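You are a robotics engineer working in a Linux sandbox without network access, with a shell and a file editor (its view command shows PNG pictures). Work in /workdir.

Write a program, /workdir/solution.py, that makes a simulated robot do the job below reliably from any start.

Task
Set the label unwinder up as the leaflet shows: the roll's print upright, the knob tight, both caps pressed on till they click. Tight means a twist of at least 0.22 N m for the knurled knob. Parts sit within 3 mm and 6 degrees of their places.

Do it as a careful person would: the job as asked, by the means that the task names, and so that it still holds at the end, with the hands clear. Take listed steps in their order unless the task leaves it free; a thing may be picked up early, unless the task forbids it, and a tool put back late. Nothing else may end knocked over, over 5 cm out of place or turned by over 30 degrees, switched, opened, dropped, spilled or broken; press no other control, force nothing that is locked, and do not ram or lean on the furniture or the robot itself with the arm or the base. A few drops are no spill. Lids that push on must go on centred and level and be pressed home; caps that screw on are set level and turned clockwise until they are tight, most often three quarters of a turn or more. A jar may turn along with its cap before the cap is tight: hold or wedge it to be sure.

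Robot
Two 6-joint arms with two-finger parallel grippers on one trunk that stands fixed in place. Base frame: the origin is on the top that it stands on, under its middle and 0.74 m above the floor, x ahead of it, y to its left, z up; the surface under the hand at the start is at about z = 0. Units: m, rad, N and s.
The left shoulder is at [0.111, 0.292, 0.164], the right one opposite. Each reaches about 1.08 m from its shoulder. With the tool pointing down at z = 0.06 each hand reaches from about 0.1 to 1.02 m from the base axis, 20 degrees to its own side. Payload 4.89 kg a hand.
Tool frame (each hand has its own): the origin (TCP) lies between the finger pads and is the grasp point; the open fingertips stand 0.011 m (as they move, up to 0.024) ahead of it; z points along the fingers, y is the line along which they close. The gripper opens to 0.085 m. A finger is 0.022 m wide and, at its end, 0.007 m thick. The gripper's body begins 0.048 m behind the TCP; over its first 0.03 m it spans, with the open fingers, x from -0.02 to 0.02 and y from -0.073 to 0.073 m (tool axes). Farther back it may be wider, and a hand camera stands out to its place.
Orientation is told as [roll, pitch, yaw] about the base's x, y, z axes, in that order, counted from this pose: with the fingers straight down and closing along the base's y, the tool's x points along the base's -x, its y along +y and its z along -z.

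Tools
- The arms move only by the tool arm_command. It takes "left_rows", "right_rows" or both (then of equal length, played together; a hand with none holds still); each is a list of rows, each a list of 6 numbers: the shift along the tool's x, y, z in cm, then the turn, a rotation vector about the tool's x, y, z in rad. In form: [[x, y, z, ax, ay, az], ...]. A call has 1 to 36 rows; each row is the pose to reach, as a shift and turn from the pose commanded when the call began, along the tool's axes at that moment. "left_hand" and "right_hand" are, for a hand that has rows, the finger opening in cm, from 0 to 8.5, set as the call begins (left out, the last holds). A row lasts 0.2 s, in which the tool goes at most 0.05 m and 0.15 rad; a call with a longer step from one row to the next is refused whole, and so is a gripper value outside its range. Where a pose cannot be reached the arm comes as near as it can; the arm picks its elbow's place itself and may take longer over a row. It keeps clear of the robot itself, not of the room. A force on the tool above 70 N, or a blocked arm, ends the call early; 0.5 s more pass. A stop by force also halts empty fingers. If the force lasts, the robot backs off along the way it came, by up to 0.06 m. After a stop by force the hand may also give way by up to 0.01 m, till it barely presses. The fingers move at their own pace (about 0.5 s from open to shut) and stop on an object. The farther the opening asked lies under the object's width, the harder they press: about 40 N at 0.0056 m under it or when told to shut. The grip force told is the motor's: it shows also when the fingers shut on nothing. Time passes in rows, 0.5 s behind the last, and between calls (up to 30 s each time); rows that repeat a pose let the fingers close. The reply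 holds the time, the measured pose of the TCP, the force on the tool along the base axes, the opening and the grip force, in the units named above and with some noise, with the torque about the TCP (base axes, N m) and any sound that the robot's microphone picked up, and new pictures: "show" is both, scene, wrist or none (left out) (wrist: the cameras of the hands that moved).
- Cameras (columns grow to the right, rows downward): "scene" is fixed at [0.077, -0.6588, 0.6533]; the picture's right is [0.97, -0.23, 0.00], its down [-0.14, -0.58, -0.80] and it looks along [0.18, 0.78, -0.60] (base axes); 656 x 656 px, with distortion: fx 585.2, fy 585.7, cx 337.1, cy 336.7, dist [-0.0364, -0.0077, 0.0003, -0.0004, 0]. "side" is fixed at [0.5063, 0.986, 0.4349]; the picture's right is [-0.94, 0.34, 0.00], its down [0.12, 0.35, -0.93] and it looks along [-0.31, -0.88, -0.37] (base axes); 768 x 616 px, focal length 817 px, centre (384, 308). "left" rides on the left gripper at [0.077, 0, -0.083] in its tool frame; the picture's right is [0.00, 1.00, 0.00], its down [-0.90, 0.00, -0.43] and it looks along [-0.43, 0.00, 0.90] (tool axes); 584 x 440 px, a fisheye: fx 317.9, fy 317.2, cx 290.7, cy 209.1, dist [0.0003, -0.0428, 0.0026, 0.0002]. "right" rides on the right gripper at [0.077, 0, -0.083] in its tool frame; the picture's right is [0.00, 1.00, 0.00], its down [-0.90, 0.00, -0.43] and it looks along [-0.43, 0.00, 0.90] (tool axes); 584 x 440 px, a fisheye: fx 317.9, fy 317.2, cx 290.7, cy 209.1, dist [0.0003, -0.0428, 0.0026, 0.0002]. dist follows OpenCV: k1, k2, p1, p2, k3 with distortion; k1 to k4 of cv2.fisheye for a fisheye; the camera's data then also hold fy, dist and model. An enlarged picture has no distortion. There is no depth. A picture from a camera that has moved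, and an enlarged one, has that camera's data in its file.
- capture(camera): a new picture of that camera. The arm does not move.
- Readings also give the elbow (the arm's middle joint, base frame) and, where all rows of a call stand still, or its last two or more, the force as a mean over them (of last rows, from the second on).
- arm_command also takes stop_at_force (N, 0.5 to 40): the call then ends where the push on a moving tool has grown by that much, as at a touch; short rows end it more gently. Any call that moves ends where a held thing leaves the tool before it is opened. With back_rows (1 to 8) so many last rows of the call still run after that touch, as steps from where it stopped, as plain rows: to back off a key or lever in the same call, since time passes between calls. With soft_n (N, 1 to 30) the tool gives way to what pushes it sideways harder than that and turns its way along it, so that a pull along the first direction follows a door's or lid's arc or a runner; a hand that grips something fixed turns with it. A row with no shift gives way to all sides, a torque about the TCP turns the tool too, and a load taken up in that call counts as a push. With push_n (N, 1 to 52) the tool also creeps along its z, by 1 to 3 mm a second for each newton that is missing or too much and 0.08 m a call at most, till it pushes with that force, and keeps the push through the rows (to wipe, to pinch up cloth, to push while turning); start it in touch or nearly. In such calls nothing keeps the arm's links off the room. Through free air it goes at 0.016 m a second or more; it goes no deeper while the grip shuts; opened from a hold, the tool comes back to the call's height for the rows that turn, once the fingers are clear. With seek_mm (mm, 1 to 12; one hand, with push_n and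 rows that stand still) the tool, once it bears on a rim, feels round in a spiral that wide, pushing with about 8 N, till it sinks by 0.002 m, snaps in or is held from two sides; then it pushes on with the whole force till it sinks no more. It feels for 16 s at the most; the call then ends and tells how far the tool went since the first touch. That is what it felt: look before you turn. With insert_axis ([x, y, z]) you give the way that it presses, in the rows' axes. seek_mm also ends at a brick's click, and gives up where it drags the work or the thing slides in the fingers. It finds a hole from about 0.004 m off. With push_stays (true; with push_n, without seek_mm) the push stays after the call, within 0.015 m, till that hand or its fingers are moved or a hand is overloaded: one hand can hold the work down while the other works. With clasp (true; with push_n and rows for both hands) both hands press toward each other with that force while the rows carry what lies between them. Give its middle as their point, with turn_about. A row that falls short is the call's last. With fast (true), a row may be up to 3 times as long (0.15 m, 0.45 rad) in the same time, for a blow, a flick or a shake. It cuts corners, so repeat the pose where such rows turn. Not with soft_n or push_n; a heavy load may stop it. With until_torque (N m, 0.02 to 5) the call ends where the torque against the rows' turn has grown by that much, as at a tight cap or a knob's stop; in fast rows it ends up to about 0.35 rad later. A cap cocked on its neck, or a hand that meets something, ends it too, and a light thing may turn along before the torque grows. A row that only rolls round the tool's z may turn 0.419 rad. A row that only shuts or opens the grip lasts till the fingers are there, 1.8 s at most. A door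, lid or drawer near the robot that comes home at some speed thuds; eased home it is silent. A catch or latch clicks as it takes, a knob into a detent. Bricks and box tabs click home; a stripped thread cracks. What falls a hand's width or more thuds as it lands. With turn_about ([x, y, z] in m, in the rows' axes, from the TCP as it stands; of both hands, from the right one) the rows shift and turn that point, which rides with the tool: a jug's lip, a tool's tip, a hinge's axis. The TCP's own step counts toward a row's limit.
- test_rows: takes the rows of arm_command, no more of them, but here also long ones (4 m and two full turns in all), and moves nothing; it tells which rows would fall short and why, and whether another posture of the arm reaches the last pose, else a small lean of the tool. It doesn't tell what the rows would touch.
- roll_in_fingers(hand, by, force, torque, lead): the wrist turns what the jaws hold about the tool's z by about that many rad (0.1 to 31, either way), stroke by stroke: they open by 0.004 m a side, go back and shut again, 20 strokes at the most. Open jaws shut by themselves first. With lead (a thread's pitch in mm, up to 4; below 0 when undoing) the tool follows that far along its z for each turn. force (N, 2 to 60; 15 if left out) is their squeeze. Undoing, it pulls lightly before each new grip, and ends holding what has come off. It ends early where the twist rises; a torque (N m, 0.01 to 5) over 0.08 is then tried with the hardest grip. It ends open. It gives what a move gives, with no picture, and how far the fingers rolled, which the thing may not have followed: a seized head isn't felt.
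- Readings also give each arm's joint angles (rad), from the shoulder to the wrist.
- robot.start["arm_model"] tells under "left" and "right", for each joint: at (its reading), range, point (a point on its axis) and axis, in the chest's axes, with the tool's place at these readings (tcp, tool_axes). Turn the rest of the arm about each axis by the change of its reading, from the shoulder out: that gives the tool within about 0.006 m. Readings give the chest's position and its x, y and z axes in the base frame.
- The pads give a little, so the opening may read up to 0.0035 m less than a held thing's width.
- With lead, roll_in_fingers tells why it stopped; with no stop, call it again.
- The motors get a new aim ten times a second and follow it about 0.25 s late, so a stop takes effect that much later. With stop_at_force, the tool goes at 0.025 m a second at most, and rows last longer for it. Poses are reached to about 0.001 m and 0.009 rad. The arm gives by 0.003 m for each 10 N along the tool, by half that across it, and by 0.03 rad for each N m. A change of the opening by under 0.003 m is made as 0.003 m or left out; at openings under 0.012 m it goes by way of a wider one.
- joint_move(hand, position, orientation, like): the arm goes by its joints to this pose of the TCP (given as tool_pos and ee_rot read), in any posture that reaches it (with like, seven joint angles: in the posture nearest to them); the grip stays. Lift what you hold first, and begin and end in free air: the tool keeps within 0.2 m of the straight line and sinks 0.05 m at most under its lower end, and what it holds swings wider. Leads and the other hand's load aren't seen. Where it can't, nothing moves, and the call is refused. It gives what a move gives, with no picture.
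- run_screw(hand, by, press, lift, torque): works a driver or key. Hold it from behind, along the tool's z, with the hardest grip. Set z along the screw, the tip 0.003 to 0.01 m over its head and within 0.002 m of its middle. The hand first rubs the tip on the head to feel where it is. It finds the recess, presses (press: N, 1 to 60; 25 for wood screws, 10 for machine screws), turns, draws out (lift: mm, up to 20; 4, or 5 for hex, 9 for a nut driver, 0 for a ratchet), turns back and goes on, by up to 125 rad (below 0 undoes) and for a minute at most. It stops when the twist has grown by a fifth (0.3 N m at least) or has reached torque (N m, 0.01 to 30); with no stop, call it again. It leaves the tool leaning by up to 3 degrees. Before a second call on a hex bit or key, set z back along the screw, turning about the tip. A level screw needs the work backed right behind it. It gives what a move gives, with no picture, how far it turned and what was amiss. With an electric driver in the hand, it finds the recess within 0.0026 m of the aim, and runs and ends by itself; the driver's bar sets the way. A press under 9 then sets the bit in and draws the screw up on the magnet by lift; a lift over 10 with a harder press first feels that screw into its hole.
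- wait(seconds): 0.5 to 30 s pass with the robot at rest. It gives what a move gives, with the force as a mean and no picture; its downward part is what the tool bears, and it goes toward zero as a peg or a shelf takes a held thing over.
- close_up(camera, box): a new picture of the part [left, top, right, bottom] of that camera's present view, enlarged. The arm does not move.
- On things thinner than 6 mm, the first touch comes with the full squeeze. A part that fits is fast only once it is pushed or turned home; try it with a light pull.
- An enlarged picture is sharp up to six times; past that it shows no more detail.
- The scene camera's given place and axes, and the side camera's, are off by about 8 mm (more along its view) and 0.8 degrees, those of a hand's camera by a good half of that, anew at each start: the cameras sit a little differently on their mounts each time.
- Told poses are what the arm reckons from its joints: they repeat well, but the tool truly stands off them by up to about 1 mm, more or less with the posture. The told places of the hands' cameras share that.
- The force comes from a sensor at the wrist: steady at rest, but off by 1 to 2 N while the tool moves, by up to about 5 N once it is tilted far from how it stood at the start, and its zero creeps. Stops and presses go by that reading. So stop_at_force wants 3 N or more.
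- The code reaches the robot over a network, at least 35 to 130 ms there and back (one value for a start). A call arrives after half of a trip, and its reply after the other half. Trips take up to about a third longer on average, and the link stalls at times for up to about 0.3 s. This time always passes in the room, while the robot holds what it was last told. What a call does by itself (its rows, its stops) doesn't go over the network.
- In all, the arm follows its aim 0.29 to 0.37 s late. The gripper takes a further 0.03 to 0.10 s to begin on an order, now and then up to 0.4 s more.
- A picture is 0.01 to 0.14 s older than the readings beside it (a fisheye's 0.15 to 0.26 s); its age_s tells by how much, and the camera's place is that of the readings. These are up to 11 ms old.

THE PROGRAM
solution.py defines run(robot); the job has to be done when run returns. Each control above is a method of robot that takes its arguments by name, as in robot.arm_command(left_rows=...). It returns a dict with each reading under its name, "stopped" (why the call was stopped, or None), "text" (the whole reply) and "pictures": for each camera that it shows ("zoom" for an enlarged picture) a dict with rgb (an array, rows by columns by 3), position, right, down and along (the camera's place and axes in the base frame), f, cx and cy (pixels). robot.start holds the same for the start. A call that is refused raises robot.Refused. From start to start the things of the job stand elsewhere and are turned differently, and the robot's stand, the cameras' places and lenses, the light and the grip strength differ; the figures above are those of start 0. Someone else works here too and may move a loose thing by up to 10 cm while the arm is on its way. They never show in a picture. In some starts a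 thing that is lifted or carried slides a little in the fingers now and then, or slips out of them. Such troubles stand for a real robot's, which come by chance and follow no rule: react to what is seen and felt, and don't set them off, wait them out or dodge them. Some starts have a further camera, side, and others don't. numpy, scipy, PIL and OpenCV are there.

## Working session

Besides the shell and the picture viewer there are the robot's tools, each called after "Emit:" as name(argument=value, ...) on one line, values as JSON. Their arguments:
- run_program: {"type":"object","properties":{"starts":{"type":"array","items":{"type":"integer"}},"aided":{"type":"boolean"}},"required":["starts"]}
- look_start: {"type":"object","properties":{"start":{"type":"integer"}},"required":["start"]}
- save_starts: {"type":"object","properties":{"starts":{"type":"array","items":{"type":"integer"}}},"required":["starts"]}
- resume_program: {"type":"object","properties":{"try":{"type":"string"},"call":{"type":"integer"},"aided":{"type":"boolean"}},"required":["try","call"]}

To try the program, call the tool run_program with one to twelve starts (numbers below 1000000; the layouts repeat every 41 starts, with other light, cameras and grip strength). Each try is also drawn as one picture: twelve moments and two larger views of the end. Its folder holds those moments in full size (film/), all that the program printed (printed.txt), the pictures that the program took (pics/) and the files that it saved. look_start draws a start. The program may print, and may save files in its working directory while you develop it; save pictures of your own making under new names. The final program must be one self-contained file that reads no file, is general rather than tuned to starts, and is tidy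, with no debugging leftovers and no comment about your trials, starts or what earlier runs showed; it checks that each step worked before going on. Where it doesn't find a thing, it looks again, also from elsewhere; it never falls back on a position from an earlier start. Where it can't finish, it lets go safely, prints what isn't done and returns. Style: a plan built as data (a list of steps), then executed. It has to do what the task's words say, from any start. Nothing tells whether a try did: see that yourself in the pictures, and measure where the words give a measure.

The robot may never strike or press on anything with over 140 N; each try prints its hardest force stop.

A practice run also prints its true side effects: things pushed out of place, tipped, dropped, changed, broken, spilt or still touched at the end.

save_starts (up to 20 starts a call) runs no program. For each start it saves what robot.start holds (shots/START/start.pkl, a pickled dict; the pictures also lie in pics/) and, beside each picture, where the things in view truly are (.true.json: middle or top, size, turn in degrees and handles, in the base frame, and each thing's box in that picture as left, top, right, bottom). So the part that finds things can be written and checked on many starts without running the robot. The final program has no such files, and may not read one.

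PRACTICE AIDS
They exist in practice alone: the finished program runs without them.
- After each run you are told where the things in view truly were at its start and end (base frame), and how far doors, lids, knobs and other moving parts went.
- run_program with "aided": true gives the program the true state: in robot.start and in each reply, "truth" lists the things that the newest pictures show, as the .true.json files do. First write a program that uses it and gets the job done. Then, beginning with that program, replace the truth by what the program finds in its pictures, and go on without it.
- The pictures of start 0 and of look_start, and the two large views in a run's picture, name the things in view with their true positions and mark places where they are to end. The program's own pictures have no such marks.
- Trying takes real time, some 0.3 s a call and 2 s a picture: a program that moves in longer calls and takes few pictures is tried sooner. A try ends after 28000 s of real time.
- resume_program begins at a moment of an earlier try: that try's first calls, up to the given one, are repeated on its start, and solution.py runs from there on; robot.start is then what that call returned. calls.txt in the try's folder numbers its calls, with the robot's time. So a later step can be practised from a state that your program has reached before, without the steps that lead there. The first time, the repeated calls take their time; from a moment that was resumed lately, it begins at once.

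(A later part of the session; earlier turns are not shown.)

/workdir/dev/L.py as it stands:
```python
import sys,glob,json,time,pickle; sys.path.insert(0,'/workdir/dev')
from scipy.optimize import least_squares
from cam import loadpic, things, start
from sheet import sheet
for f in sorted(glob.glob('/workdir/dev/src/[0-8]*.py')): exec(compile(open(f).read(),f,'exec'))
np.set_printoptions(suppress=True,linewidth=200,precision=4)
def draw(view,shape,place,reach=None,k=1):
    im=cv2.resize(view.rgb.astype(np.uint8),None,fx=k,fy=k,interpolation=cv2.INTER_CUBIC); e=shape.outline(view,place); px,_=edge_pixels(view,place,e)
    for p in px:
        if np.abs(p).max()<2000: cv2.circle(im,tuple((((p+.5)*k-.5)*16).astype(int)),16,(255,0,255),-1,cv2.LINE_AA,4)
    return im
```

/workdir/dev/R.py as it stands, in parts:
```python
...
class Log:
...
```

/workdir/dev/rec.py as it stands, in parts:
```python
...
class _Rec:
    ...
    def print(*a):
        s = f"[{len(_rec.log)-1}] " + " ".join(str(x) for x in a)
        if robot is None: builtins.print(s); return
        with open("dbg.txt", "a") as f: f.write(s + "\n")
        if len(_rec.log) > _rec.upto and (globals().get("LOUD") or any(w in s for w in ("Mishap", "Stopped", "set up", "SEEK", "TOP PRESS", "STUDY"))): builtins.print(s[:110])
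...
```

Emit:
run_program(starts=[40,138,139,140,141,142], aided=true)

```text
start 40: the program ran to its end; ended at 887 s after 418 calls; force stops 0; side effects: none; picture: runs/035_start40/film.png
truly, at the start (base frame, m): hub flange middle [0.16, 0.209, 0.025], turned 153.0 degrees; basil label roll middle [0.339, 0.42, 0.023], turned -114.0 degrees; cover flange middle [0.457, 0.015, 0.009], turned 98.0 degrees; guide roller middle [0.476, -0.302, 0.025], turned 57.0 degrees; guide roller middle [0.421, -0.22, 0.025], turned -145.0 degrees; peel plate middle [0.336, -0.188, 0.036], turned -86.0 degrees; knurled knob middle [0.407, 0.2, 0.009], turned 162.0 degrees; retaining cap middle [0.086, -0.032, 0.008], turned 37.0 degrees; retaining cap middle [0.472, -0.113, 0.008], turned 1.0 degrees; leaflet middle [0.625, 0.03, 0.133], turned -90.0 degrees; plate stand middle [0.336, -0.188, 0.008], turned -86.0 degrees
truly, at the end (base frame, m): hub flange middle [0.16, 0.209, 0.025], turned 153.0 degrees; basil label roll middle [0.339, 0.42, 0.023], turned -114.0 degrees; cover flange middle [0.457, 0.015, 0.009], turned 98.0 degrees; guide roller middle [0.476, -0.302, 0.025], turned 57.0 degrees; guide roller middle [0.421, -0.22, 0.025], turned -145.0 degrees; peel plate middle [0.335, -0.107, 0.04], turned -90.0 degrees; knurled knob middle [0.407, 0.2, 0.009], turned 162.0 degrees; retaining cap middle [0.086, -0.032, 0.008], turned 37.0 degrees; retaining cap middle [0.472, -0.113, 0.008], turned 1.0 degrees
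[86] SEEK fell 0.24 [([0.298, -0.163, 0.013], 99)]
[86] Mishap: staged drop.
[112]    STUDY peel plate 4 [ 0.2981 -0.1638  0.013 ] [0.1648 1.792  3.95  ] 0.9
[143]    STUDY peel plate 4 [ 0.2979 -0.1638  0.0127] [0.1618 1.7934 3.9521] 0.97
[143] Mishap: no hand gets at the peel plate.
[169]    STUDY peel plate 4 [ 0.298  -0.1638  0.013 ] [-0.2209  1.736   2.4175] 0.95
[200]    STUDY peel plate 4 [ 0.298  -0.1637  0.0131] [0.1606 1.7952 3.9513] 0.88
[231]    STUDY peel plate 4 [ 0.2977 -0.1638  0.013 ] [-0.2202  1.7336  2.416 ] 0.72
[273]    STUDY peel plate 4 [ 0.2401 -0.2046  0.002 ] [0.0008 1.572  0.49  ] 0.87
[287] SEEK fell 0.6 [([0.18, -0.04, 0.002], 90)]
[287] Mishap: staged drop.
[318]    STUDY peel plate 4 [ 0.1801 -0.0405  0.002 ] [ 0.0016  1.5747 -0.22  ] 0.76
[330] Mishap: the right arm was stopped on its way: stopped in row 8 (right hand): the held thing left the too
[356]    STUDY peel plate 4 [ 0.2712 -0.0281  0.0136] [0.0576 1.7746 3.4229] 0.83
[366] Mishap: the peel plate did not come into the fingers.
[393]    STUDY peel plate 4 [ 0.2678 -0.0256  0.0117] [-0.0013  1.5673  0.2997] 0.9
[410]    SEEK -0.4 None
[414] The label unwinder is set up.

start 138: the program ran to its end; ended at 845 s after 390 calls; force stops 0; side effects: none; picture: runs/035_start138/film.png
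truly, at the start (base frame, m): hub flange middle [0.362, 0.55, 0.025], turned 34.0 degrees; basil label roll middle [0.24, 0.597, 0.023], turned -22.0 degrees; cover flange middle [0.173, 0.73, 0.009], turned -154.0 degrees; guide roller middle [0.286, 0.024, 0.025], turned -79.0 degrees; guide roller middle [0.128, 0.231, 0.025], turned -11.0 degrees; peel plate middle [0.348, 0.102, 0.036], turned -102.0 degrees; knurled knob middle [0.278, 0.743, 0.009], turned 159.0 degrees; retaining cap middle [0.14, 0.314, 0.008], turned -2.0 degrees; retaining cap middle [0.407, 0.226, 0.008], turned -150.0 degrees; plate stand middle [0.348, 0.102, 0.008], turned -102.0 degrees; thumb nut middle [0.385, -0.165, 0.009], turned -90.0 degrees; thick roller middle [0.26, -0.092, 0.03], turned -90.0 degrees; leaflet middle [0.576, 0.344, 0.133], turned -89.0 degrees; thinnest roller middle [0.26, -0.15, 0.03], turned -90.0 degrees; thumb nut middle [0.385, -0.245, 0.009], turned -90.0 degrees; roller rack middle [0.26, -0.18, 0.017], turned -90.0 degrees
truly, at the end (base frame, m): hub flange middle [0.362, 0.55, 0.025], turned 34.0 degrees; basil label roll middle [0.24, 0.597, 0.023], turned -22.0 degrees; cover flange middle [0.173, 0.73, 0.009], turned -154.0 degrees; guide roller middle [0.286, 0.024, 0.025], turned -79.0 degrees; guide roller middle [0.128, 0.231, 0.025], turned -11.0 degrees; peel plate middle [0.313, 0.137, 0.01], turned -93.0 degrees; knurled knob middle [0.278, 0.743, 0.009], turned 159.0 degrees; retaining cap middle [0.14, 0.314, 0.008], turned -2.0 degrees; retaining cap middle [0.407, 0.226, 0.008], turned -150.0 degrees
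[86] SEEK fell 0.13 [([0.313, 0.137, 0.01], 105)]
[86] Mishap: staged drop.
[112]    STUDY peel plate 4 [0.339  0.1333 0.0416] [-0.1327 -0.0821  1.6104] 0.27
[126]    STUDY peel plate 4 [0.3131 0.1362 0.0107] [-0.2624  1.6108  1.5307] 0.92
[126] Mishap: no hand gets at the peel plate.
[152]    STUDY peel plate 4 [0.3132 0.136  0.011 ] [-0.0417  1.3057 -0.0492] 0.86
[152] Mishap: no hand gets at the peel plate.
[176]    STUDY peel plate 4 [0.3384 0.1354 0.0189] [-0.0301  1.2537 -0.0422] 0.28
[190]    STUDY peel plate 4 [0.342  0.1292 0.0261] [0.0565 0.0415 3.1631] 0.24
[204]    STUDY peel plate 4 [0.313  0.1362 0.0106] [-0.2616  1.6105  1.5314] 0.92
[204] Mishap: no hand gets at the peel plate.
[230]    STUDY peel plate 4 [0.3342 0.1354 0.0191] [0.1917 0.3792 6.1028] 0.26
[244]    STUDY peel plate 4 [0.341  0.1346 0.0266] [-0.0813 -0.0449  2.9578] 0.25
[258]    STUDY peel plate 4 [0.3385 0.1351 0.0175] [0.2614 1.5304 4.6738] 0.3
[310]    STUDY peel plate 4 [0.3133 0.1369 0.0108] [0.038  1.8321 3.0935] 0.87
[310] Mishap: no hand gets at the peel plate.
[334]    STUDY peel plate 4 [0.3134 0.1369 0.0108] [-0.0379  1.3085 -0.0479] 0.92
[334] Mishap: no hand gets at the peel plate.
[358]    STUDY peel plate 4 [0.3134 0.1368 0.0108] [-0.2618  1.6101  1.5322] 0.89
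[358] Mishap: no hand gets at the peel plate.
[384]    STUDY peel plate 4 [0.3133 0.137  0.0108] [0.037  1.8344 3.0918] 0.85
[384] Mishap: no hand gets at the peel plate.
[384] Stopped: the peel plate could not be fitted. Not done: peel plate.

start 139: the program ran to its end; ended at 863 s after 415 calls; force stops 1, the hardest at 70 N; side effects: none; picture: runs/035_start139/film.png
truly, at the start (base frame, m): hub flange middle [0.168, 0.034, 0.025], turned -160.0 degrees; basil label roll middle [0.127, 0.224, 0.023], turned 53.0 degrees; cover flange middle [0.315, 0.282, 0.009], turned -21.0 degrees; guide roller middle [0.216, -0.193, 0.025], turned 105.0 degrees; guide roller middle [0.461, -0.23, 0.025], turned -57.0 degrees; peel plate middle [0.456, -0.068, 0.036], turned -107.0 degrees; knurled knob middle [0.486, 0.323, 0.009], turned -121.0 degrees; retaining cap middle [0.422, 0.07, 0.008], turned -108.0 degrees; retaining cap middle [0.258, -0.241, 0.008], turned -86.0 degrees; leaflet middle [0.632, 0.16, 0.133], turned -90.0 degrees; plate stand middle [0.456, -0.068, 0.008], turned -107.0 degrees; thick roller middle [0.31, -0.342, 0.03], turned -90.0 degrees; thumb nut middle [0.435, -0.415, 0.009], turned -90.0 degrees
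truly, at the end (base frame, m): hub flange middle [0.168, 0.034, 0.025], turned -160.0 degrees; basil label roll middle [0.127, 0.224, 0.023], turned 53.0 degrees; cover flange middle [0.315, 0.282, 0.009], turned -21.0 degrees; guide roller middle [0.216, -0.193, 0.025], turned 105.0 degrees; guide roller middle [0.461, -0.23, 0.025], turned -57.0 degrees; peel plate middle [0.335, -0.057, 0.04], turned 90.0 degrees; knurled knob middle [0.486, 0.323, 0.009], turned -121.0 degrees; retaining cap middle [0.422, 0.07, 0.008], turned -108.0 degrees; retaining cap middle [0.258, -0.241, 0.008], turned -86.0 degrees
[86] SEEK fell 0.12 [([0.442, -0.066, 0.045], 0)]
[86] Mishap: staged drop.
[112]    STUDY peel plate 4 [ 0.4422 -0.0662  0.0468] [ 0.0206 -0.0688  1.0735] 0.32
[126]    STUDY peel plate 4 [0.1819 0.0481 0.0252] [0.0759 0.3254 2.4063] 0.22
[140]    STUDY peel plate 4 [0.1738 0.0145 0.0315] [0.0618 0.0426 2.3444] 0.24
[193]    STUDY peel plate 4 [ 0.4416 -0.0664  0.045 ] [-0.0001  0.0038  1.1199] 0.78
[207] SEEK fell 0.88 [([0.378, -0.026, 0.021], 108)]
[207] Mishap: staged drop.
[237]    STUDY peel plate 4 [ 0.3781 -0.0267  0.0206] [-0.2999  1.5804  0.013 ] 0.89
[268]    STUDY peel plate 4 [ 0.378  -0.0267  0.0209] [0.0083 1.8719 1.5809] 0.83
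[300]    STUDY peel plate 4 [ 0.3781 -0.0267  0.0208] [0.0125 1.8736 1.5804] 0.79
[348]    STUDY peel plate 4 [ 0.3905 -0.1559  0.0018] [-0.0041  1.5728  0.4886] 0.84
[363] SEEK fell 0.91 [([0.33, -0.074, 0.04], 90)]
[363] Mishap: staged drop.
[393]    STUDY peel plate 4 [ 0.3298 -0.0751  0.0402] [0.0045 0.004  1.761 ] 0.86
[411] The label unwinder is set up.

start 140: the program ran to its end; ended at 920 s after 454 calls; force stops 1, the hardest at 70 N; side effects: none; picture: runs/035_start140/film.png
truly, at the start (base frame, m): hub flange middle [0.16, 0.088, 0.025], turned -113.0 degrees; basil label roll middle [0.227, 0.28, 0.023], turned 126.0 degrees; cover flange middle [0.46, 0.28, 0.009], turned -92.0 degrees; guide roller middle [0.181, -0.053, 0.025], turned 105.0 degrees; guide roller middle [0.333, -0.177, 0.025], turned -57.0 degrees; peel plate middle [0.397, -0.135, 0.036], turned -79.0 degrees; knurled knob middle [0.312, 0.394, 0.009], turned -40.0 degrees; retaining cap middle [0.331, -0.126, 0.008], turned -20.0 degrees; retaining cap middle [0.245, -0.135, 0.008], turned -19.0 degrees; leaflet middle [0.575, -0.049, 0.133], turned -79.0 degrees; plate stand middle [0.397, -0.135, 0.008], turned -79.0 degrees
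truly, at the end (base frame, m): hub flange middle [0.16, 0.088, 0.025], turned -113.0 degrees; basil label roll middle [0.227, 0.28, 0.023], turned 126.0 degrees; cover flange middle [0.46, 0.28, 0.009], turned -92.0 degrees; guide roller middle [0.181, -0.053, 0.025], turned 105.0 degrees; guide roller middle [0.312, -0.207, 0.013], turned -4.0 degrees; peel plate middle [0.335, -0.057, 0.04], turned 90.0 degrees; knurled knob middle [0.312, 0.394, 0.009], turned -40.0 degrees; retaining cap middle [0.315, -0.108, 0.008], turned -97.0 degrees; retaining cap middle [0.245, -0.135, 0.008], turned -19.0 degrees
[86] SEEK fell 0.33 [([0.299, -0.111, 0.007], 84)]
[86] Mishap: staged drop.
[112]    STUDY peel plate 4 [ 0.3003 -0.1113  0.0073] [0.09   1.6822 5.4039] 0.88
[143]    STUDY peel plate 4 [ 0.3002 -0.1111  0.0075] [0.1065 1.4769 0.7037] 0.79
[163] SEEK fell 0.64 [([0.373, -0.23, 0.002], 90)]
[163] Mishap: staged drop.
[189]    STUDY peel plate 4 [ 0.3727 -0.2299  0.0017] [0.0011 1.5715 4.1798] 0.79
[203] SEEK fell 0.57 [([0.408, -0.03, 0.011], 72)]
[203] Mishap: staged drop.
[229]    STUDY peel plate 4 [0.1646 0.0621 0.0036] [0.0582 1.5733 0.8967] 0.18
[243]    STUDY peel plate 4 [ 0.4084 -0.03    0.0106] [ 0.0008  1.8769 -0.0005] 0.86
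[259] Mishap: something is in the way under the peel plate.
[272] Mishap: something is in the way under the peel plate.
[306]    STUDY peel plate 4 [ 0.2375 -0.2186  0.0021] [-0.0006  1.5729  5.7319] 0.84
[351]    STUDY peel plate 4 [ 0.2412 -0.2148  0.0016] [0.0014 1.5723 5.7558] 0.95
[388]    STUDY peel plate 4 [ 0.242  -0.2155  0.0017] [0.0006 1.5721 5.7554] 0.9
[431]    STUDY peel plate 4 [ 0.2409 -0.2157  0.0013] [ 0.0014  1.5697 -0.5273] 0.91
[450] The label unwinder is set up.

start 141: the program ran to its end; ended at 982 s after 534 calls; force stops 0; side effects: none; picture: runs/035_start141/film.png
truly, at the start (base frame, m): hub flange middle [0.14, 0.09, 0.025], turned -120.0 degrees; basil label roll middle [0.313, 0.432, 0.023], turned -165.0 degrees; cover flange middle [0.398, 0.267, 0.009], turned -103.0 degrees; guide roller middle [0.296, -0.141, 0.025], turned -87.0 degrees; guide roller middle [0.385, -0.005, 0.025], turned -137.0 degrees; peel plate middle [0.309, -0.233, 0.036], turned -106.0 degrees; knurled knob middle [0.12, 0.285, 0.009], turned 111.0 degrees; retaining cap middle [0.405, 0.151, 0.008], turned -156.0 degrees; retaining cap middle [0.397, -0.113, 0.008], turned -57.0 degrees; leaflet middle [0.576, 0.073, 0.133], turned -91.0 degrees
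truly, at the end (base frame, m): hub flange middle [0.14, 0.09, 0.025], turned -120.0 degrees; basil label roll middle [0.313, 0.432, 0.023], turned -165.0 degrees; cover flange middle [0.398, 0.267, 0.009], turned -103.0 degrees; guide roller middle [0.345, -0.167, 0.013], turned -105.0 degrees; guide roller middle [0.393, -0.005, 0.025], turned -132.0 degrees; peel plate middle [0.285, -0.057, 0.04], turned -180.0 degrees; knurled knob middle [0.12, 0.285, 0.009], turned 111.0 degrees; retaining cap middle [0.405, 0.151, 0.008], turned -156.0 degrees; retaining cap middle [0.397, -0.113, 0.008], turned -57.0 degrees
[86] SEEK fell 0.09 [([0.27, -0.253, 0.012], 106)]
[86] Mishap: staged drop.
[112]    STUDY peel plate 4 [ 0.2704 -0.2527  0.0129] [-0.2917  1.479   0.9882] 0.93
[154]    STUDY peel plate 4 [ 0.2114 -0.2459  0.0023] [-0.0008  1.5687  3.4331] 0.9
[169] SEEK fell 0.73 [([0.254, -0.041, 0.024], 90)]
[169] Mishap: staged drop.
[199]    STUDY peel plate 4 [ 0.2544 -0.0407  0.0246] [-0.0011  2.0151  1.6139] 0.97
[242]    STUDY peel plate 4 [ 0.2416 -0.1541  0.0024] [-0.0012  1.5725  2.9084] 0.89
[278]    STUDY peel plate 4 [ 0.241  -0.1548  0.0016] [0.0031 1.5745 2.9051] 0.83
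[293] SEEK fell 0.78 [([0.352, -0.025, 0.012], 90)]
[293] Mishap: staged drop.
[324]    STUDY peel plate 4 [ 0.3515 -0.0257  0.0116] [0.0022 1.5716 6.3749] 0.79
[374] Mishap: there is no room to put the peel plate down.
[417] Mishap: there is no room to put the peel plate down.
[458] Mishap: there is no room to put the peel plate down.
[479] Mishap: something is in the way under the peel plate.
[512]    STUDY peel plate 4 [ 0.421  -0.2158  0.0019] [-0.002   1.5731  2.3513] 0.94
[530] The label unwinder is set up.

start 142: the program ran to its end; ended at 845 s after 406 calls; force stops 0; side effects: none; picture: runs/035_start142/film.png
truly, at the start (base frame, m): hub flange middle [0.197, 0.238, 0.025], turned 104.0 degrees; basil label roll middle [0.281, 0.407, 0.023], turned -80.0 degrees; cover flange middle [0.372, 0.267, 0.009], turned -170.0 degrees; guide roller middle [0.095, -0.109, 0.025], turned -149.0 degrees; guide roller middle [0.255, -0.18, 0.025], turned -171.0 degrees; peel plate middle [0.41, -0.22, 0.036], turned -90.0 degrees; knurled knob middle [0.05, 0.204, 0.009], turned -105.0 degrees; retaining cap middle [0.137, -0.026, 0.008], turned -116.0 degrees; retaining cap middle [0.407, -0.025, 0.008], turned 62.0 degrees; leaflet middle [0.55, 0.1, 0.133], turned -89.0 degrees; plate stand middle [0.41, -0.22, 0.008], turned -90.0 degrees
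truly, at the end (base frame, m): 
[87] SEEK fell 0.06 [([0.333, -0.307, 0.002], 90)]
[87] Mishap: staged drop.
[113]    STUDY peel plate 4 [ 0.3335 -0.3072  0.002 ] [0.0095 1.5729 4.1365] 0.94
[132] SEEK fell 0.85 [([0.352, -0.061, 0.012], 90)]
[132] Mishap: staged drop.
[162]    STUDY peel plate 4 [ 0.3523 -0.0611  0.0116] [-0.003   1.5716  3.3127] 0.96
[172] Mishap: the left arm was stopped on its way: stopped in row 5 (left hand): the held thing left the tool;
[198]    STUDY peel plate 4 [ 0.3386 -0.0651  0.0115] [0.0052 1.5691 2.1464] 0.91
[240]    STUDY peel plate 4 [ 0.3007 -0.2051  0.0013] [0.0011 1.5707 0.5133] 0.86
[272]    STUDY peel plate 4 [ 0.3005 -0.2052  0.0015] [-0.0003  1.5724  5.2247] 0.83
[293] Mishap: something is in the way under the peel plate.
[302] Mishap: something is in the way under the peel plate.
[338]    STUDY peel plate 4 [ 0.1807 -0.1756  0.0012] [-0.0009  1.5732  3.4024] 0.95
[353] SEEK fell 0.78 [([0.152, -0.074, 0.002], 90)]
[353] Mishap: staged drop.
[383]    STUDY peel plate 4 [ 0.1525 -0.0734  0.0015] [-0.0036  1.5669  0.4036] 0.98
[402] The label unwinder is set up.
```

```bash
cd /workdir/dev; ls ../runs | tail -12; cat > fs.py <<'EOF'
from R import *
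for run in sys.argv[1:]:
    G=Log(run)
    for i,(n,k,r) in enumerate(G.log):
        if not isinstance(r,str) and r.get('stopped') and ('70' in r['stopped'] or 'block' in r['stopped'] or 'rose' in r['stopped'] and 'twist' not in r['stopped']): print(run,i,n,r['stopped'][:200])
EOF
python3 fs.py 035_start139 035_start140; grep -v traces ../runs/035_start139/dbg.txt | cut -c1-150 | sed -n 18,75p
```

```text
032_start531
033_start364
033_start40
034_start136
034_start137
034_start364
035_start138
035_start139
035_start140
035_start141
035_start142
035_start40
035_start139 308 arm_command stopped in row 2 (left hand): the force on the tool passed its limit at 70 N (the readings are from after the stop); the commanded pose is now the measured one
035_start140 397 arm_command stopped in row 2 (right hand): the force on the tool passed its limit at 70 N (the readings are from after the stop); the commanded pose is now the measured one
[201]    closed 0.0027 37.6
[202]    measure [ 0.4427 -0.0665 -2.0178] 0.83
[207] SEEK fell 0.88 [([0.378, -0.026, 0.021], 108)]
[207] Mishap: staged drop.
[212] peel plate left [ 0.3349 -0.0579  0.0659 -0.0005  0.    ] [ 0.      0.     -0.0005]
[213]    at seat [ 0.6  0.4  0.8 -0.2 26.   0. ] 0.46
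[237]    STUDY peel plate 4 [ 0.3781 -0.0267  0.0206] [-0.2999  1.5804  0.013 ] 0.89
[240] peel plate left [ 0.3782 -0.0381  0.0344 -1.5606  0.    ] [-0.0091  1.2708 -1.5606]
[241]    measure [ 0.378   0.0024 -1.5615] 1.0
[268]    STUDY peel plate 4 [ 0.378  -0.0267  0.0209] [0.0083 1.8719 1.5809] 0.83
[272] peel plate left [ 0.3781 -0.0381  0.0347  1.5809  0.    ] [ 0.0083 -1.2697  1.5809]
[273]    measure [0.3776 0.0016 1.5821] 1.0
[300]    STUDY peel plate 4 [ 0.3781 -0.0267  0.0208] [0.0125 1.8736 1.5804] 0.79
[303] peel plate left [ 0.3783 -0.0366  0.0346 -1.5612 -0.15  ] [-0.0125  1.268  -1.5612]
[304]    measure [ 0.3779  0.0025 -1.5632] 0.95
[307]    measure [ 0.3778  0.0031 -1.5631] 0.77
[308]    closed 0.0604 32.5
[309]    measure [ 0.3787  0.0049 -1.6068] 0.54
[320]    hold [-0.4  0.  -0.6] 0.1 0.6 [0.56 0.76] 
[322]    set down [ 0.375  -0.1297  0.0015  0.      1.5708  5.236 ] 0.0007522507273000738
[348]    STUDY peel plate 4 [ 0.3905 -0.1559  0.0018] [-0.0041  1.5728  0.4886] 0.84
[352] peel plate left [ 0.374  -0.1647  0.0204  0.4886 -0.7   ] [ 0.     -1.5708  0.4886]
[353]    measure [ 0.4164 -0.1419  0.4897] 1.0
[356]    measure [ 0.4162 -0.1417  0.4885] 0.8
[357]    closed 0.06 42.2
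[358]    measure [ 0.4164 -0.1417  0.4887] 1.0
[363] SEEK fell 0.91 [([0.33, -0.074, 0.04], 90)]
[363] Mishap: staged drop.
[368] peel plate left [ 0.3349 -0.0579  0.0583 -1.5713  0.    ] [ 0.      0.     -1.5713]
[369]    at seat [ 0.2 -0.1 -1.6  2.4 -3.2  0. ] 0.1
[393]    STUDY peel plate 4 [ 0.3298 -0.0751  0.0402] [0.0045 0.004  1.761 ] 0.86
[396] peel plate left [ 0.3298 -0.075   0.0586 -1.3806  0.    ] [-0.0045 -0.004  -1.3806]
[397]    measure [ 0.3299 -0.0749 -1.3833] 0.88
[400]    measure [ 0.3298 -0.0746 -1.385 ] 0.78
[401]    closed 0.06 42.1
[402]    measure [ 0.3299 -0.0742 -1.3789] 0.75
[406]    hold [-0.  0.  0.] 0.0 0.0 [0.75 1.  ] 
[408]    lower True 0.4 None
[411]    at seat [ 0.3  0.2  0.4  2.  -0.   0. ] 1.0
[411] The label unwinder is set up.
```

```bash
cd /workdir/dev; ls; wc -l src/*.py; cat build.sh final.sh; cat peel_tail.py
```

```text
H.py
L.py
R.py
S.py
base0.py
build.sh
c1.py
cam.py
col.py
col2.py
drop_tail.py
e1.py
e2.py
e3.py
e4.py
ev.py
exp_drop.py
exp_fault.py
exp_grip.py
exp_near.py
exp_peel.py
exp_seat.py
fault_tail.py
fault_tail2.py
final.sh
fs.py
h1.py
holds.py
holds1.pkl
holds1.py
holds2.py
holds3.pkl
hub.png
lean1.py
lint.py
m1.py
near_tail.py
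o.png
p1.py
peel.png
peel.py
peel2.py
peel3.py
peel4.py
peel_tail.py
rec.py
seat_tail.py
seats.py
sheet.png
sheet.py
sheet2.png
show.py
slides.py
slips.py
src
src_v17
src_v4
src_v5
sub.py
sv.pkl
sv.py
sv2.py
t.py
t1.py
t10.py
t11.py
t12.py
t13.py
t14.py
t15.py
t2.py
t3.py
t4.py
t5.py
t6.py
t7.py
t8.py
t9.py
x1.py
x2.py
x3.py
x4.py
x5.py
x6.py
x7.py
   49 src/00_head.py
   55 src/10_view.py
  172 src/12_fit.py
  217 src/14_things.py
  154 src/16_find.py
  120 src/20_kin.py
  294 src/30_arm.py
  197 src/40_scene.py
  383 src/50_hand.py
  111 src/60_steps.py
   60 src/90_run.py
 1812 total
#!/bin/bash
# build.sh [runfile|-] [replayRunPrefix upto]   (dev build, with recorder)
cd /workdir; R=${1:--}; [ "$R" = - ] && R=$(ls dev/src/9*.py)
{ cat dev/src/[0-8]*.py $R; [ -n "$2" ] && echo "REPLAY='$(ls -d /workdir/runs/$2* | head -1)/log.pkl'; UPTO=$3"; cat dev/rec.py; } > solution.py; python3 -m py_compile solution.py
#!/bin/bash
cd /workdir; cat dev/src/*.py | grep -v '#DBG' > solution.py; python3 -m py_compile solution.py

# ---- dev only: drop the peel plate on its way
_present, _n = Fitter.present, [0]
def _drop_present(self, arm, step):
    if _n[0] < 3:
        _n[0] += 1
        rng = np.random.default_rng(int(abs(self.scene.plate[1]) * 1e6) + _n[0])
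        _, home = self.seat_pose(arm, arm.hold, step)
        goal = shifted(home, (TRAVEL_FLOOR + 0.005 - step.home) * UP)
        share = rng.uniform(0.05, 0.4) if _n[0] == 1 else rng.uniform(0.5, 1)
        arm.go(arm.pose + share * (goal - arm.pose))
        arm.grip(step.part.kind.width + 0.02)
        reply = arm.rig.call("wait", seconds=1.5)
        print("SEEK fell", round(share, 2), [(t["centre"], t["tilt"]) for t in reply["truth"] if "peel" in t["name"]])
        raise Trouble("staged drop")
    _present(self, arm, step)
Fitter.present = _drop_present
del PLAN[:8]
ATTEMPTS = 8
```

```bash
cd /workdir/dev; cat src/50_hand.py
```

```text
# ---------------------------------------------------------------- handling parts

HOVER = 0.085               # how high the hand stands over a part while it looks at it
SLACK = 0.02                # how much wider than a part the fingers open
SQUEEZE = 0.008             # how much narrower than a part they are told to shut
MOST_LEAN = (-0.7, 0.87)    # from the one to the other, a held part turns by a right angle
LEANS = (0.0, 0.15, -0.15, 0.3, -0.3, 0.5, -0.5, *MOST_LEAN)
# Ways in which a part may slip in the fingers: across them, toward their tips, and swinging about their tips.
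SLIDES = list(itertools.product(np.arange(-0.009, 0.01, 0.003), np.arange(0, 0.026, 0.0025), [0]))
SWINGS = list(itertools.product((-0.005, 0, 0.005), np.arange(0, 0.031, 0.005), np.arange(-1.4, 1.5, 0.2)))


@dataclass
class Hold:
    """How a part sits in the fingers: its foot in the hand's axes, and its tilt against the hand's lean."""
    part: Part
    foot: np.ndarray
    tilt: float
    origin: np.ndarray          # the placing that it was taken from
    sight: "Hold" = None        # the same as the hand's camera makes it out
    met: float = 0.0            # the share of its edges that the camera made out at first

    @classmethod
    def of(cls, part, place, pose):
        return cls(part, (place[:3] - pose[:3]) @ hand_axes(pose) * [1, 0, 1], wrap(place[4] - pose[4]), place)

    def place_at(self, pose):
        return np.array([*(pose[:3] + hand_axes(pose) @ self.foot), 0, wrap(pose[4] + self.tilt), pose[3]])

    def pose_for(self, arm, place):
        """The pose that brings the part to that placing."""
        pose = arm.pose_at(place[:3], place[5], wrap(place[4] - self.tilt))
        return shifted(pose, -hand_axes(pose) @ self.foot)

    def rests(self):
        """The tilts at which the hand can leave the part on the table, with the tilts that it then settles to."""
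        kind = self.part.kind
        for rest in sorted({way * tilt for tilt in kind.rests for way in (1, -1)}, key=abs):
            tilt = np.clip(wrap(rest - self.tilt), *MOST_LEAN) + self.tilt
            if abs(wrap(tilt - rest)) < (1.0 if kind.flanged else 0.25):
                yield tilt, rest

    def slipped(self, across, down, swing):
        tips = (0.003 - fingertip(self.part.kind.width)) * UP
        foot = Rotation.from_rotvec([0, swing, 0]).apply(self.foot + [across, 0, -down] - tips) + tips
        return replace(self, foot=foot, tilt=self.tilt + swing)

    def sighted(self, view, pose, slips=((0, 0, 0),)):
        """How the view shows the part to sit, after about one of these slips, and the share of edges met."""
        kind = self.part.kind
        starts = [self.slipped(*slip).place_at(pose) for slip in slips]
        shift, tilt = 0.001, 0.002 if kind is PEEL_PLATE else 0.01      # seen edge-on, a tilt hardly shows
        if slips is SWINGS:
            shift, tilt = 0.002, 0.1
        place, met = best_fit(kind.shape, view, starts, [shift, shift, shift, 0.03, tilt, 0.03], 2 * shift)
        return Hold.of(self.part, place, pose), met

    @property
    def balls(self):
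        return np.array([[*placed(self.place_at(np.zeros(5)), ball[:3]) * [-1, 1, -1], ball[3]]
                         for ball in self.part.kind.balls])


@dataclass
class Step:
    """A step of the leaflet: a part goes onto its seat, from its foot at the mouth's height down to home."""
    part: Part
    seat: tuple
    mouth: float
    home: float
    fasten: object
    lean: float                 # how far the hand may lean for it

    def place(self, arm):
        length, thickness = self.part.kind.span
        return placing(*placed(arm.plate, [*self.seat, self.home]), arm.plate[5] + np.pi / 2 * (length > thickness))


def finger_depth(slope):
    """How far the corners of a fingertip at that slope lie under the middle of its grip."""
    return 0.008 * np.cos(slope) + 0.011 * abs(np.sin(slope))


def grip_pose(arm, kind, place, lean):
    """The pose that takes the part at that placing, with the fingers clear of its foot and of the table."""
    askew = wrap(place[4] - lean)
    rise = kind.tips + finger_depth(askew)
    point = placed(place, (rise if abs(askew) < 0.55 else min(rise, 0.7 * kind.height)) * UP)
    thickness = np.ptp(kind.heights(place))
    point[2] = max(point[2], kind.lowest(place) + min(0.002, thickness - 0.0037) + finger_depth(lean))
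    return backed_off(arm.pose_at(point, place[5], lean), fingertip(kind.width) - 0.008)


def hovering(pose, share=1.0):
    """The pose drawn back along its fingers till it is clear of the parts."""
    return backed_off(pose, share * HOVER / np.cos(pose[4]))


def roominess(arm, poses, kind, ignore=()):
    """How much room each gripping pose has round its way in, less a little for a turned wrist."""
    ways = np.array([hovering(pose, share) for pose in poses for share in (0, 0.5, 1)])
    gaps = arm.clearance(ways, kind.width + SLACK, ignore=ignore, alone=True).reshape(-1, 3).min(1)
    return np.minimum(gaps, 0.03) - 0.001 * np.abs(ways[::3, 3] - arm.easy_yaw(poses[0]))


def holds(arm):
    return arm.read("grasp_force") > 8 and arm.opening > 0.0015


def draw_back(arm, opening):
    """Opens the fingers and brings them up over the parts."""
    arm.grip(opening)
    back = backed_off(arm.pose, 0.04)
    arm.move(back, shifted(back, max(0.01, 0.15 - back[2]) * UP))


def measure(view, kind, place, reach):
    """Where the view shows the part on its support; None if it isn't within about reach (m) of that placing."""
    if kind is PEEL_PLATE:
        shifts = np.outer(np.linspace(-2, 2, 7), [reach, 0, 0])
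    else:
        shifts = [[0, 0, 0], *reach * heading(np.arange(4) * np.pi / 2)]
    turn = 0 if kind.round and abs(np.sin(place[4])) < 0.5 else 20 * reach
    starts = [place + [*turn_z(place[5]) @ shift, 0, 0, 0] for shift in shifts]
    seen, met = best_fit(kind.shape, view, starts, [reach, reach, 0.001, 0, 0, turn], reach)
    print("   measure", seen[[0,1,5]], round(met,2))  #DBG
    if met < 0.3 or kind is ROLL and print_reversed([view], seen):
        return None
    return np.r_[seen[:2], place[2], seen[3:]]


def seize(arm, part, place):
    """Shuts the fingers on the part at that placing, and notes how it sits in them."""
    kind = part.kind
    arm.grip(kind.width - SQUEEZE)
    print("   closed", arm.opening, arm.read("grasp_force"))  #DBG
    if not holds(arm) or abs(arm.opening - kind.width) > 0.004:
        raise Trouble(f"the {part.name} did not come into the fingers")
    place = Hold.of(part, place, arm.pose).place_at(arm.pose)
    view = arm.look(kind.shape, place, 0.012)
    gripped = measure(view, kind, place, 0.002)
    hold = arm.hold = Hold.of(part, place if gripped is None else gripped, arm.pose)
    hold.sight, hold.met = hold.sighted(view, arm.pose)


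class Fitter:
    """Fetches parts and brings them to their seats."""

    def __init__(self, scene):
        self.scene, self.rig = scene, scene.rig
        self.tried = []         # the gripping poses tried since a part last came into the fingers

    def staleness(self, poses):
        """How often each gripping pose, or one like it, has been tried already."""
        apart = np.array(poses)[:, None] - np.reshape(self.tried, (-1, 5))
        return np.sum((norm(apart[..., :3]) < 0.012) & (np.abs(apart[..., 3]) < 0.6) & (np.abs(apart[..., 4]) < 0.1), 1)

    def seat_pose(self, arm, hold, step):
        """The roomiest pose that holds the part at home on its seat: its room and itself."""
        poses = [hold.pose_for(arm, place) for place in hold.part.kind.retold(step.place(arm))]
        rooms = roominess(arm, poses, hold.part.kind, [step.seat])
        return rooms.max(), poses[rooms.argmax()]

    def stages(self, arm, hold, step):
        """How often the part, so held, has to be put down before a hand brings it to its seat."""
        if abs(hold.tilt) < step.lean and self.seat_pose(arm, hold, step)[0] > 0.003:
            return 0
        return min((1 + round(abs(rest) / (np.pi / 2)) for _, rest in hold.rests()), default=np.inf)

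    def grasps(self, step, place, leans=LEANS, room=0.003, under=None):
        """Ways to take the part from that placing, the best first: (stages, arm, placing with the hand's yaw, pose)."""
        part, options = step.part, []
        told = part.kind.retold(place)
        for arm, lean, way in itertools.product(self.scene.arms, leans, (True, False)):
            askews = wrap(np.array([place[4] for place in told]) - lean)
            places = list(itertools.compress(told, ((askews > 0) == way) & (np.abs(askews) < part.kind.most_askew)))
            if not places:
                continue
            poses = [grip_pose(arm, part.kind, place, lean) for place in places]
            rooms = roominess(arm, poses, part.kind, [part.name, under])
            costs = 0.1 * np.abs(np.array(places)[:, 3]) + 0.12 * self.staleness(poses) - rooms
            best = np.argmin(costs + (rooms < -0.003))
            if rooms[best] >= -0.003:
                stages = self.stages(arm, Hold.of(part, places[best], poses[best]), step) + (rooms[best] < room)
                cost = costs[best] + 0.2 * stages + 0.08 * abs(lean) + 0.012 * arm.resting
                options.append((cost, stages, arm, places[best], poses[best]))
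        return [grasp for cost, *grasp in sorted(options, key=lambda option: option[0]) if cost < np.inf]

    def hover(self, step, place, under=None):
        """Brings an open hand over the part; gives the arm, the placing with the hand's yaw and the gripping pose."""
        for _, arm, place, pose in self.grasps(step, place, under=under):
            arm.grip(step.part.kind.width + SLACK)
            with contextlib.suppress(NoWay):
                arm.go(hovering(pose), onward=[pose])
                self.tried.append(pose)
                print(step.part.name, arm.name, pose, place[3:])  #DBG
                return arm, place, pose
        raise Trouble(f"no hand gets at the {step.part.name}")

    def close_in(self, arm, kind, place, lean):
        """Puts the hovering fingers round a part; gives its placing as seen from there, or None."""
        place = measure(arm.look(kind.shape, place, 0.008), kind, place, 0.004)
        if place is None:
            return None
        pose = grip_pose(arm, kind, place, lean)
        arm.move(hovering(pose))
        if not arm.probe(pose, 5) and norm(arm.pose[:3] - pose[:3]) < 0.003:
            place = measure(arm.look(kind.shape, place, 0.006), kind, place, 0.002)
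            if place is not None:
                return place
        arm.move(hovering(pose))
        return None

    def straddle(self, step):
        """Puts open fingers round the part, wherever it is by now; gives the arm and the part's placing."""
        part = step.part
        for _ in range(5):
            if part.place is None:
                self.scene.locate(part)
            expected = part.place
            arm, place, pose = self.hover(step, expected)
            if part.disturbed or part in self.scene.update([arm.snap()]):
                if norm(part.place[:2] - expected[:2]) > 0.012:
                    continue
                place = self.close_in(arm, part.kind, part.kind.retold_like(part.place, place), pose[4])
                if place is not None:
                    return arm, place
            self.scene.put(part, None)
        raise Trouble(f"the fingers do not get round the {part.name}")

    def pick(self, step):
        """Takes the part and lifts it; gives the arm that holds it."""
        arm, place = self.straddle(step)
        seize(arm, step.part, place)
        step.part.loose = False
        self.scene.put(step.part, None)
        self.tried.clear()
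        arm.move(shifted(arm.pose, 0.012 * UP), hovering(arm.pose))
        return arm

    def check_hold(self, arm):
        """Makes sure that the part is in the fingers and notes how it sits there by now; tells whether that shows."""
        hold, kind = arm.hold, arm.hold.part.kind
        if not holds(arm):
            raise Trouble(f"the {hold.part.name} is no longer in the fingers")
        view = arm.look(kind.shape, hold.place_at(arm.pose), 0.012)
        sight, met = hold.sight.sighted(view, arm.pose)
        for slips, share in ((SLIDES, 0.75), (SWINGS, 0.5)):
            if met < share * hold.met:
                slid, met_if_slid = hold.sight.sighted(view, arm.pose, slips)
                if met_if_slid > met + 0.1:
                    sight, met = slid, met_if_slid
        moved = apparent_shift(kind.shape, view, hold.sight.place_at(arm.pose), sight.place_at(arm.pose))
        print("   hold", ((sight.foot - hold.sight.foot) * 1000).round(1), round((sight.tilt - hold.sight.tilt) * 57, 1), round(moved * 1000, 1), np.round([hold.met, met], 2), "SLID" if moved > 0.001 and met > 0.6 * hold.met else "")  #DBG
        if moved > 0.001 and met > 0.6 * hold.met:
            hold.foot = hold.foot + sight.foot - hold.sight.foot
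            hold.tilt, hold.sight = wrap(hold.tilt + sight.tilt - hold.sight.tilt), sight
        return met > 0.45 * hold.met

    def free_spots(self, kind, near):
        """Points of bare table with room for such a part, the nearest first."""
        spots = np.array([[x, self.scene.plate[1] + y, 0] for x in np.arange(0.12, 0.5, 0.03)
                          for y in np.arange(-0.3, 0.301, 0.03)])
        balls = np.insert(spots + 0.005 * UP, 3, max(kind.radius, kind.height / 2), axis=1)[:, None]
        spots = spots[self.rig.room.gap(balls) > 0.025]
        return spots[np.argsort(norm(spots - near))]

    def resting_places(self, arm, step, stages):
        """Placings in which the hand can leave its part, so that it then takes fewer stages than these."""
        hold, kind = arm.hold, step.part.kind
        for (tilt, rest), spot in itertools.product(hold.rests(), self.free_spots(kind, arm.pose[:3])):
            places = [kind.resting(spot, tilt, yaw) for yaw in YAWS]
            rooms = roominess(arm, [hold.pose_for(arm, place) for place in places], kind)
            roomiest, lying = np.argsort(-rooms), abs(np.sin(rest)) > 0.5
            for index in roomiest[:12:3] if lying else roomiest[:1]:
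                if rooms[index] > 0.008:
                    onward = self.grasps(step, kind.resting(spot, rest, YAWS[index]), (0.0, *MOST_LEAN), 0.012)
                    if onward and onward[0][0] < stages:
                        yield places[index]
        if not kind.rests:
            yield hold.origin

    def set_down(self, arm, step, stages):
        """Leaves the held part on the table, at a place from which it takes fewer stages to its seat."""
        hold, part = arm.hold, step.part
        for place in itertools.islice(self.resting_places(arm, step, stages), 12):
            try:
                arm.go(hovering(hold.pose_for(arm, place)), onward=[hold.pose_for(arm, place)])
            except NoWay:
                continue
            self.scene.update([arm.snap()])
            if part.kind.rests and self.rig.room.gap(np.array([[[*place[:2], 0.005, part.kind.radius]]]))[0] < 0.015:
                continue
            sure = self.check_hold(arm)
            pose = hold.pose_for(arm, place)
            pose[2] = max(pose[2], (fingertip(part.kind.width) - 0.008) * np.cos(pose[4]) + finger_depth(pose[4]))
            if not arm.probe(shifted(pose, 0.02 * UP), 5):
                arm.probe(shifted(pose, -0.005 * UP), 5)
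            print("   set down", place, (arm.pose - pose)[2])  #DBG
            if sure and arm.pose[2] - pose[2] > 0.006:
                self.rig.room.add("unknown", place, [(0, 0, 0.02, 0.05)])
                raise Trouble(f"something is in the way under the {part.name}")
            self.let_go(arm)
            part.loose = True
            self.scene.put(part, None if part.disturbed else place)
            return
        raise Trouble(f"there is no room to put the {part.name} down")

    def fetch(self, step):
        """Gets the part into a hand that can bring it to its seat; gives that arm."""
        for _ in range(6):
            arm = next((arm for arm in self.scene.arms if arm.hold), None) or self.pick(step)
            stages = self.stages(arm, arm.hold, step)
            if stages == 0:
                return arm
            self.set_down(arm, step, stages)
        raise Trouble(f"no hand brings the {step.part.name} to its seat")

    def present(self, arm, step):
        """Carries the held part to just over its seat's mouth."""
        hold = arm.hold
        _, home = self.seat_pose(arm, hold, step)
        arm.go(shifted(home, (max(step.mouth + 0.02, TRAVEL_FLOOR + 0.005) - step.home) * UP), onward=[home])
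        if not self.check_hold(arm) or abs(hold.tilt) > step.lean + 0.05:
            raise Trouble(f"the {step.part.name} has turned in the fingers")
        arm.move(hold.pose_for(arm, placing(*placed(arm.plate, [*step.seat, step.mouth + 0.008]), home[3])))

    def let_go(self, arm):
        """Opens the fingers and draws them clear."""
        part = arm.hold.part
        part.last_at = part.kind.middle(arm.hold.place_at(arm.pose))[:2]
        arm.hold = None
        draw_back(arm, part.kind.width + 0.014)

    def seen_at_seat(self, arm, step):
        """The part's placing on its seat as that arm's camera shows it, or None."""
        kind, home = step.part.kind, step.place(arm)
        starts = [home + [0, 0, rise, 0, 0, 0] for rise in np.arange(0, 0.01, 0.003)]
        shape = replace(kind.shape, sunk=SLOT_TOP - step.home) if step.seat == SLOT else kind.shape
        view = arm.look(shape, starts[1], 0.012)
        fits = [best_fit(shape, view, [start], [0.001, 0.001, 0.003, 0.02, 0.02, 0], 0.002) for start in starts]
        place, met = max(fits, key=lambda entry: entry[1] - 25 * abs(entry[0][2] - step.home))
        print("   at seat", ((place - home) * 1000).round(1), round(met, 2))  #DBG
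        there = met > 0.3 and shows_colour(view, np.median(arm.tones, axis=0), kind.standing, place)
        return place if there and norm(place[:2] - home[:2]) < kind.sight_error else None

    def confirm(self, arm, step):
        """Checks by sight that the part sits at home, and notes it there."""
        place = self.seen_at_seat(arm, step)
        if place is None or abs(place[2] - step.home) > step.part.kind.sight_error:
            raise Trouble(f"the {step.part.name} does not show at its seat")
        self.rig.room.add(step.seat, step.place(arm), step.part.kind.body)

    def withdraw(self):
        """Brings the hands up and clear; gives the arm that still holds a part, if one does."""
        for arm in self.scene.arms:
            if arm.hold and holds(arm):
                lowest = arm.hold.part.kind.lowest(arm.hold.place_at(arm.pose))
                arm.move(shifted(arm.pose, max(SPINDLE_TOP + 0.02 - lowest, 0) * UP))
                return arm
            with contextlib.suppress(Trouble):
                if arm.hold:
                    self.let_go(arm)
                elif arm.pose[2] < 0.14:
                    draw_back(arm, arm.opening + 0.014)
        return None

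    def recover(self, step):
        """Makes a fresh start possible after a mishap; gives an arm over the part's seat if the part is there."""
        part, arm = step.part, self.withdraw()
        part.disturbed = True
        if arm:
            if part.kind.rests:
                self.set_down(arm, step, max(self.stages(arm, arm.hold, step), 1))
            return None
        home = step.place(self.scene.arms[0])
        if not part.loose and norm(part.last_at - home[:2]) < 0.06:
            arm, _, _ = self.hover(step, home, step.seat)
            if self.seen_at_seat(arm, step) is not None:
                return arm
        part.loose = True
        self.scene.put(part, None)
        return None
```

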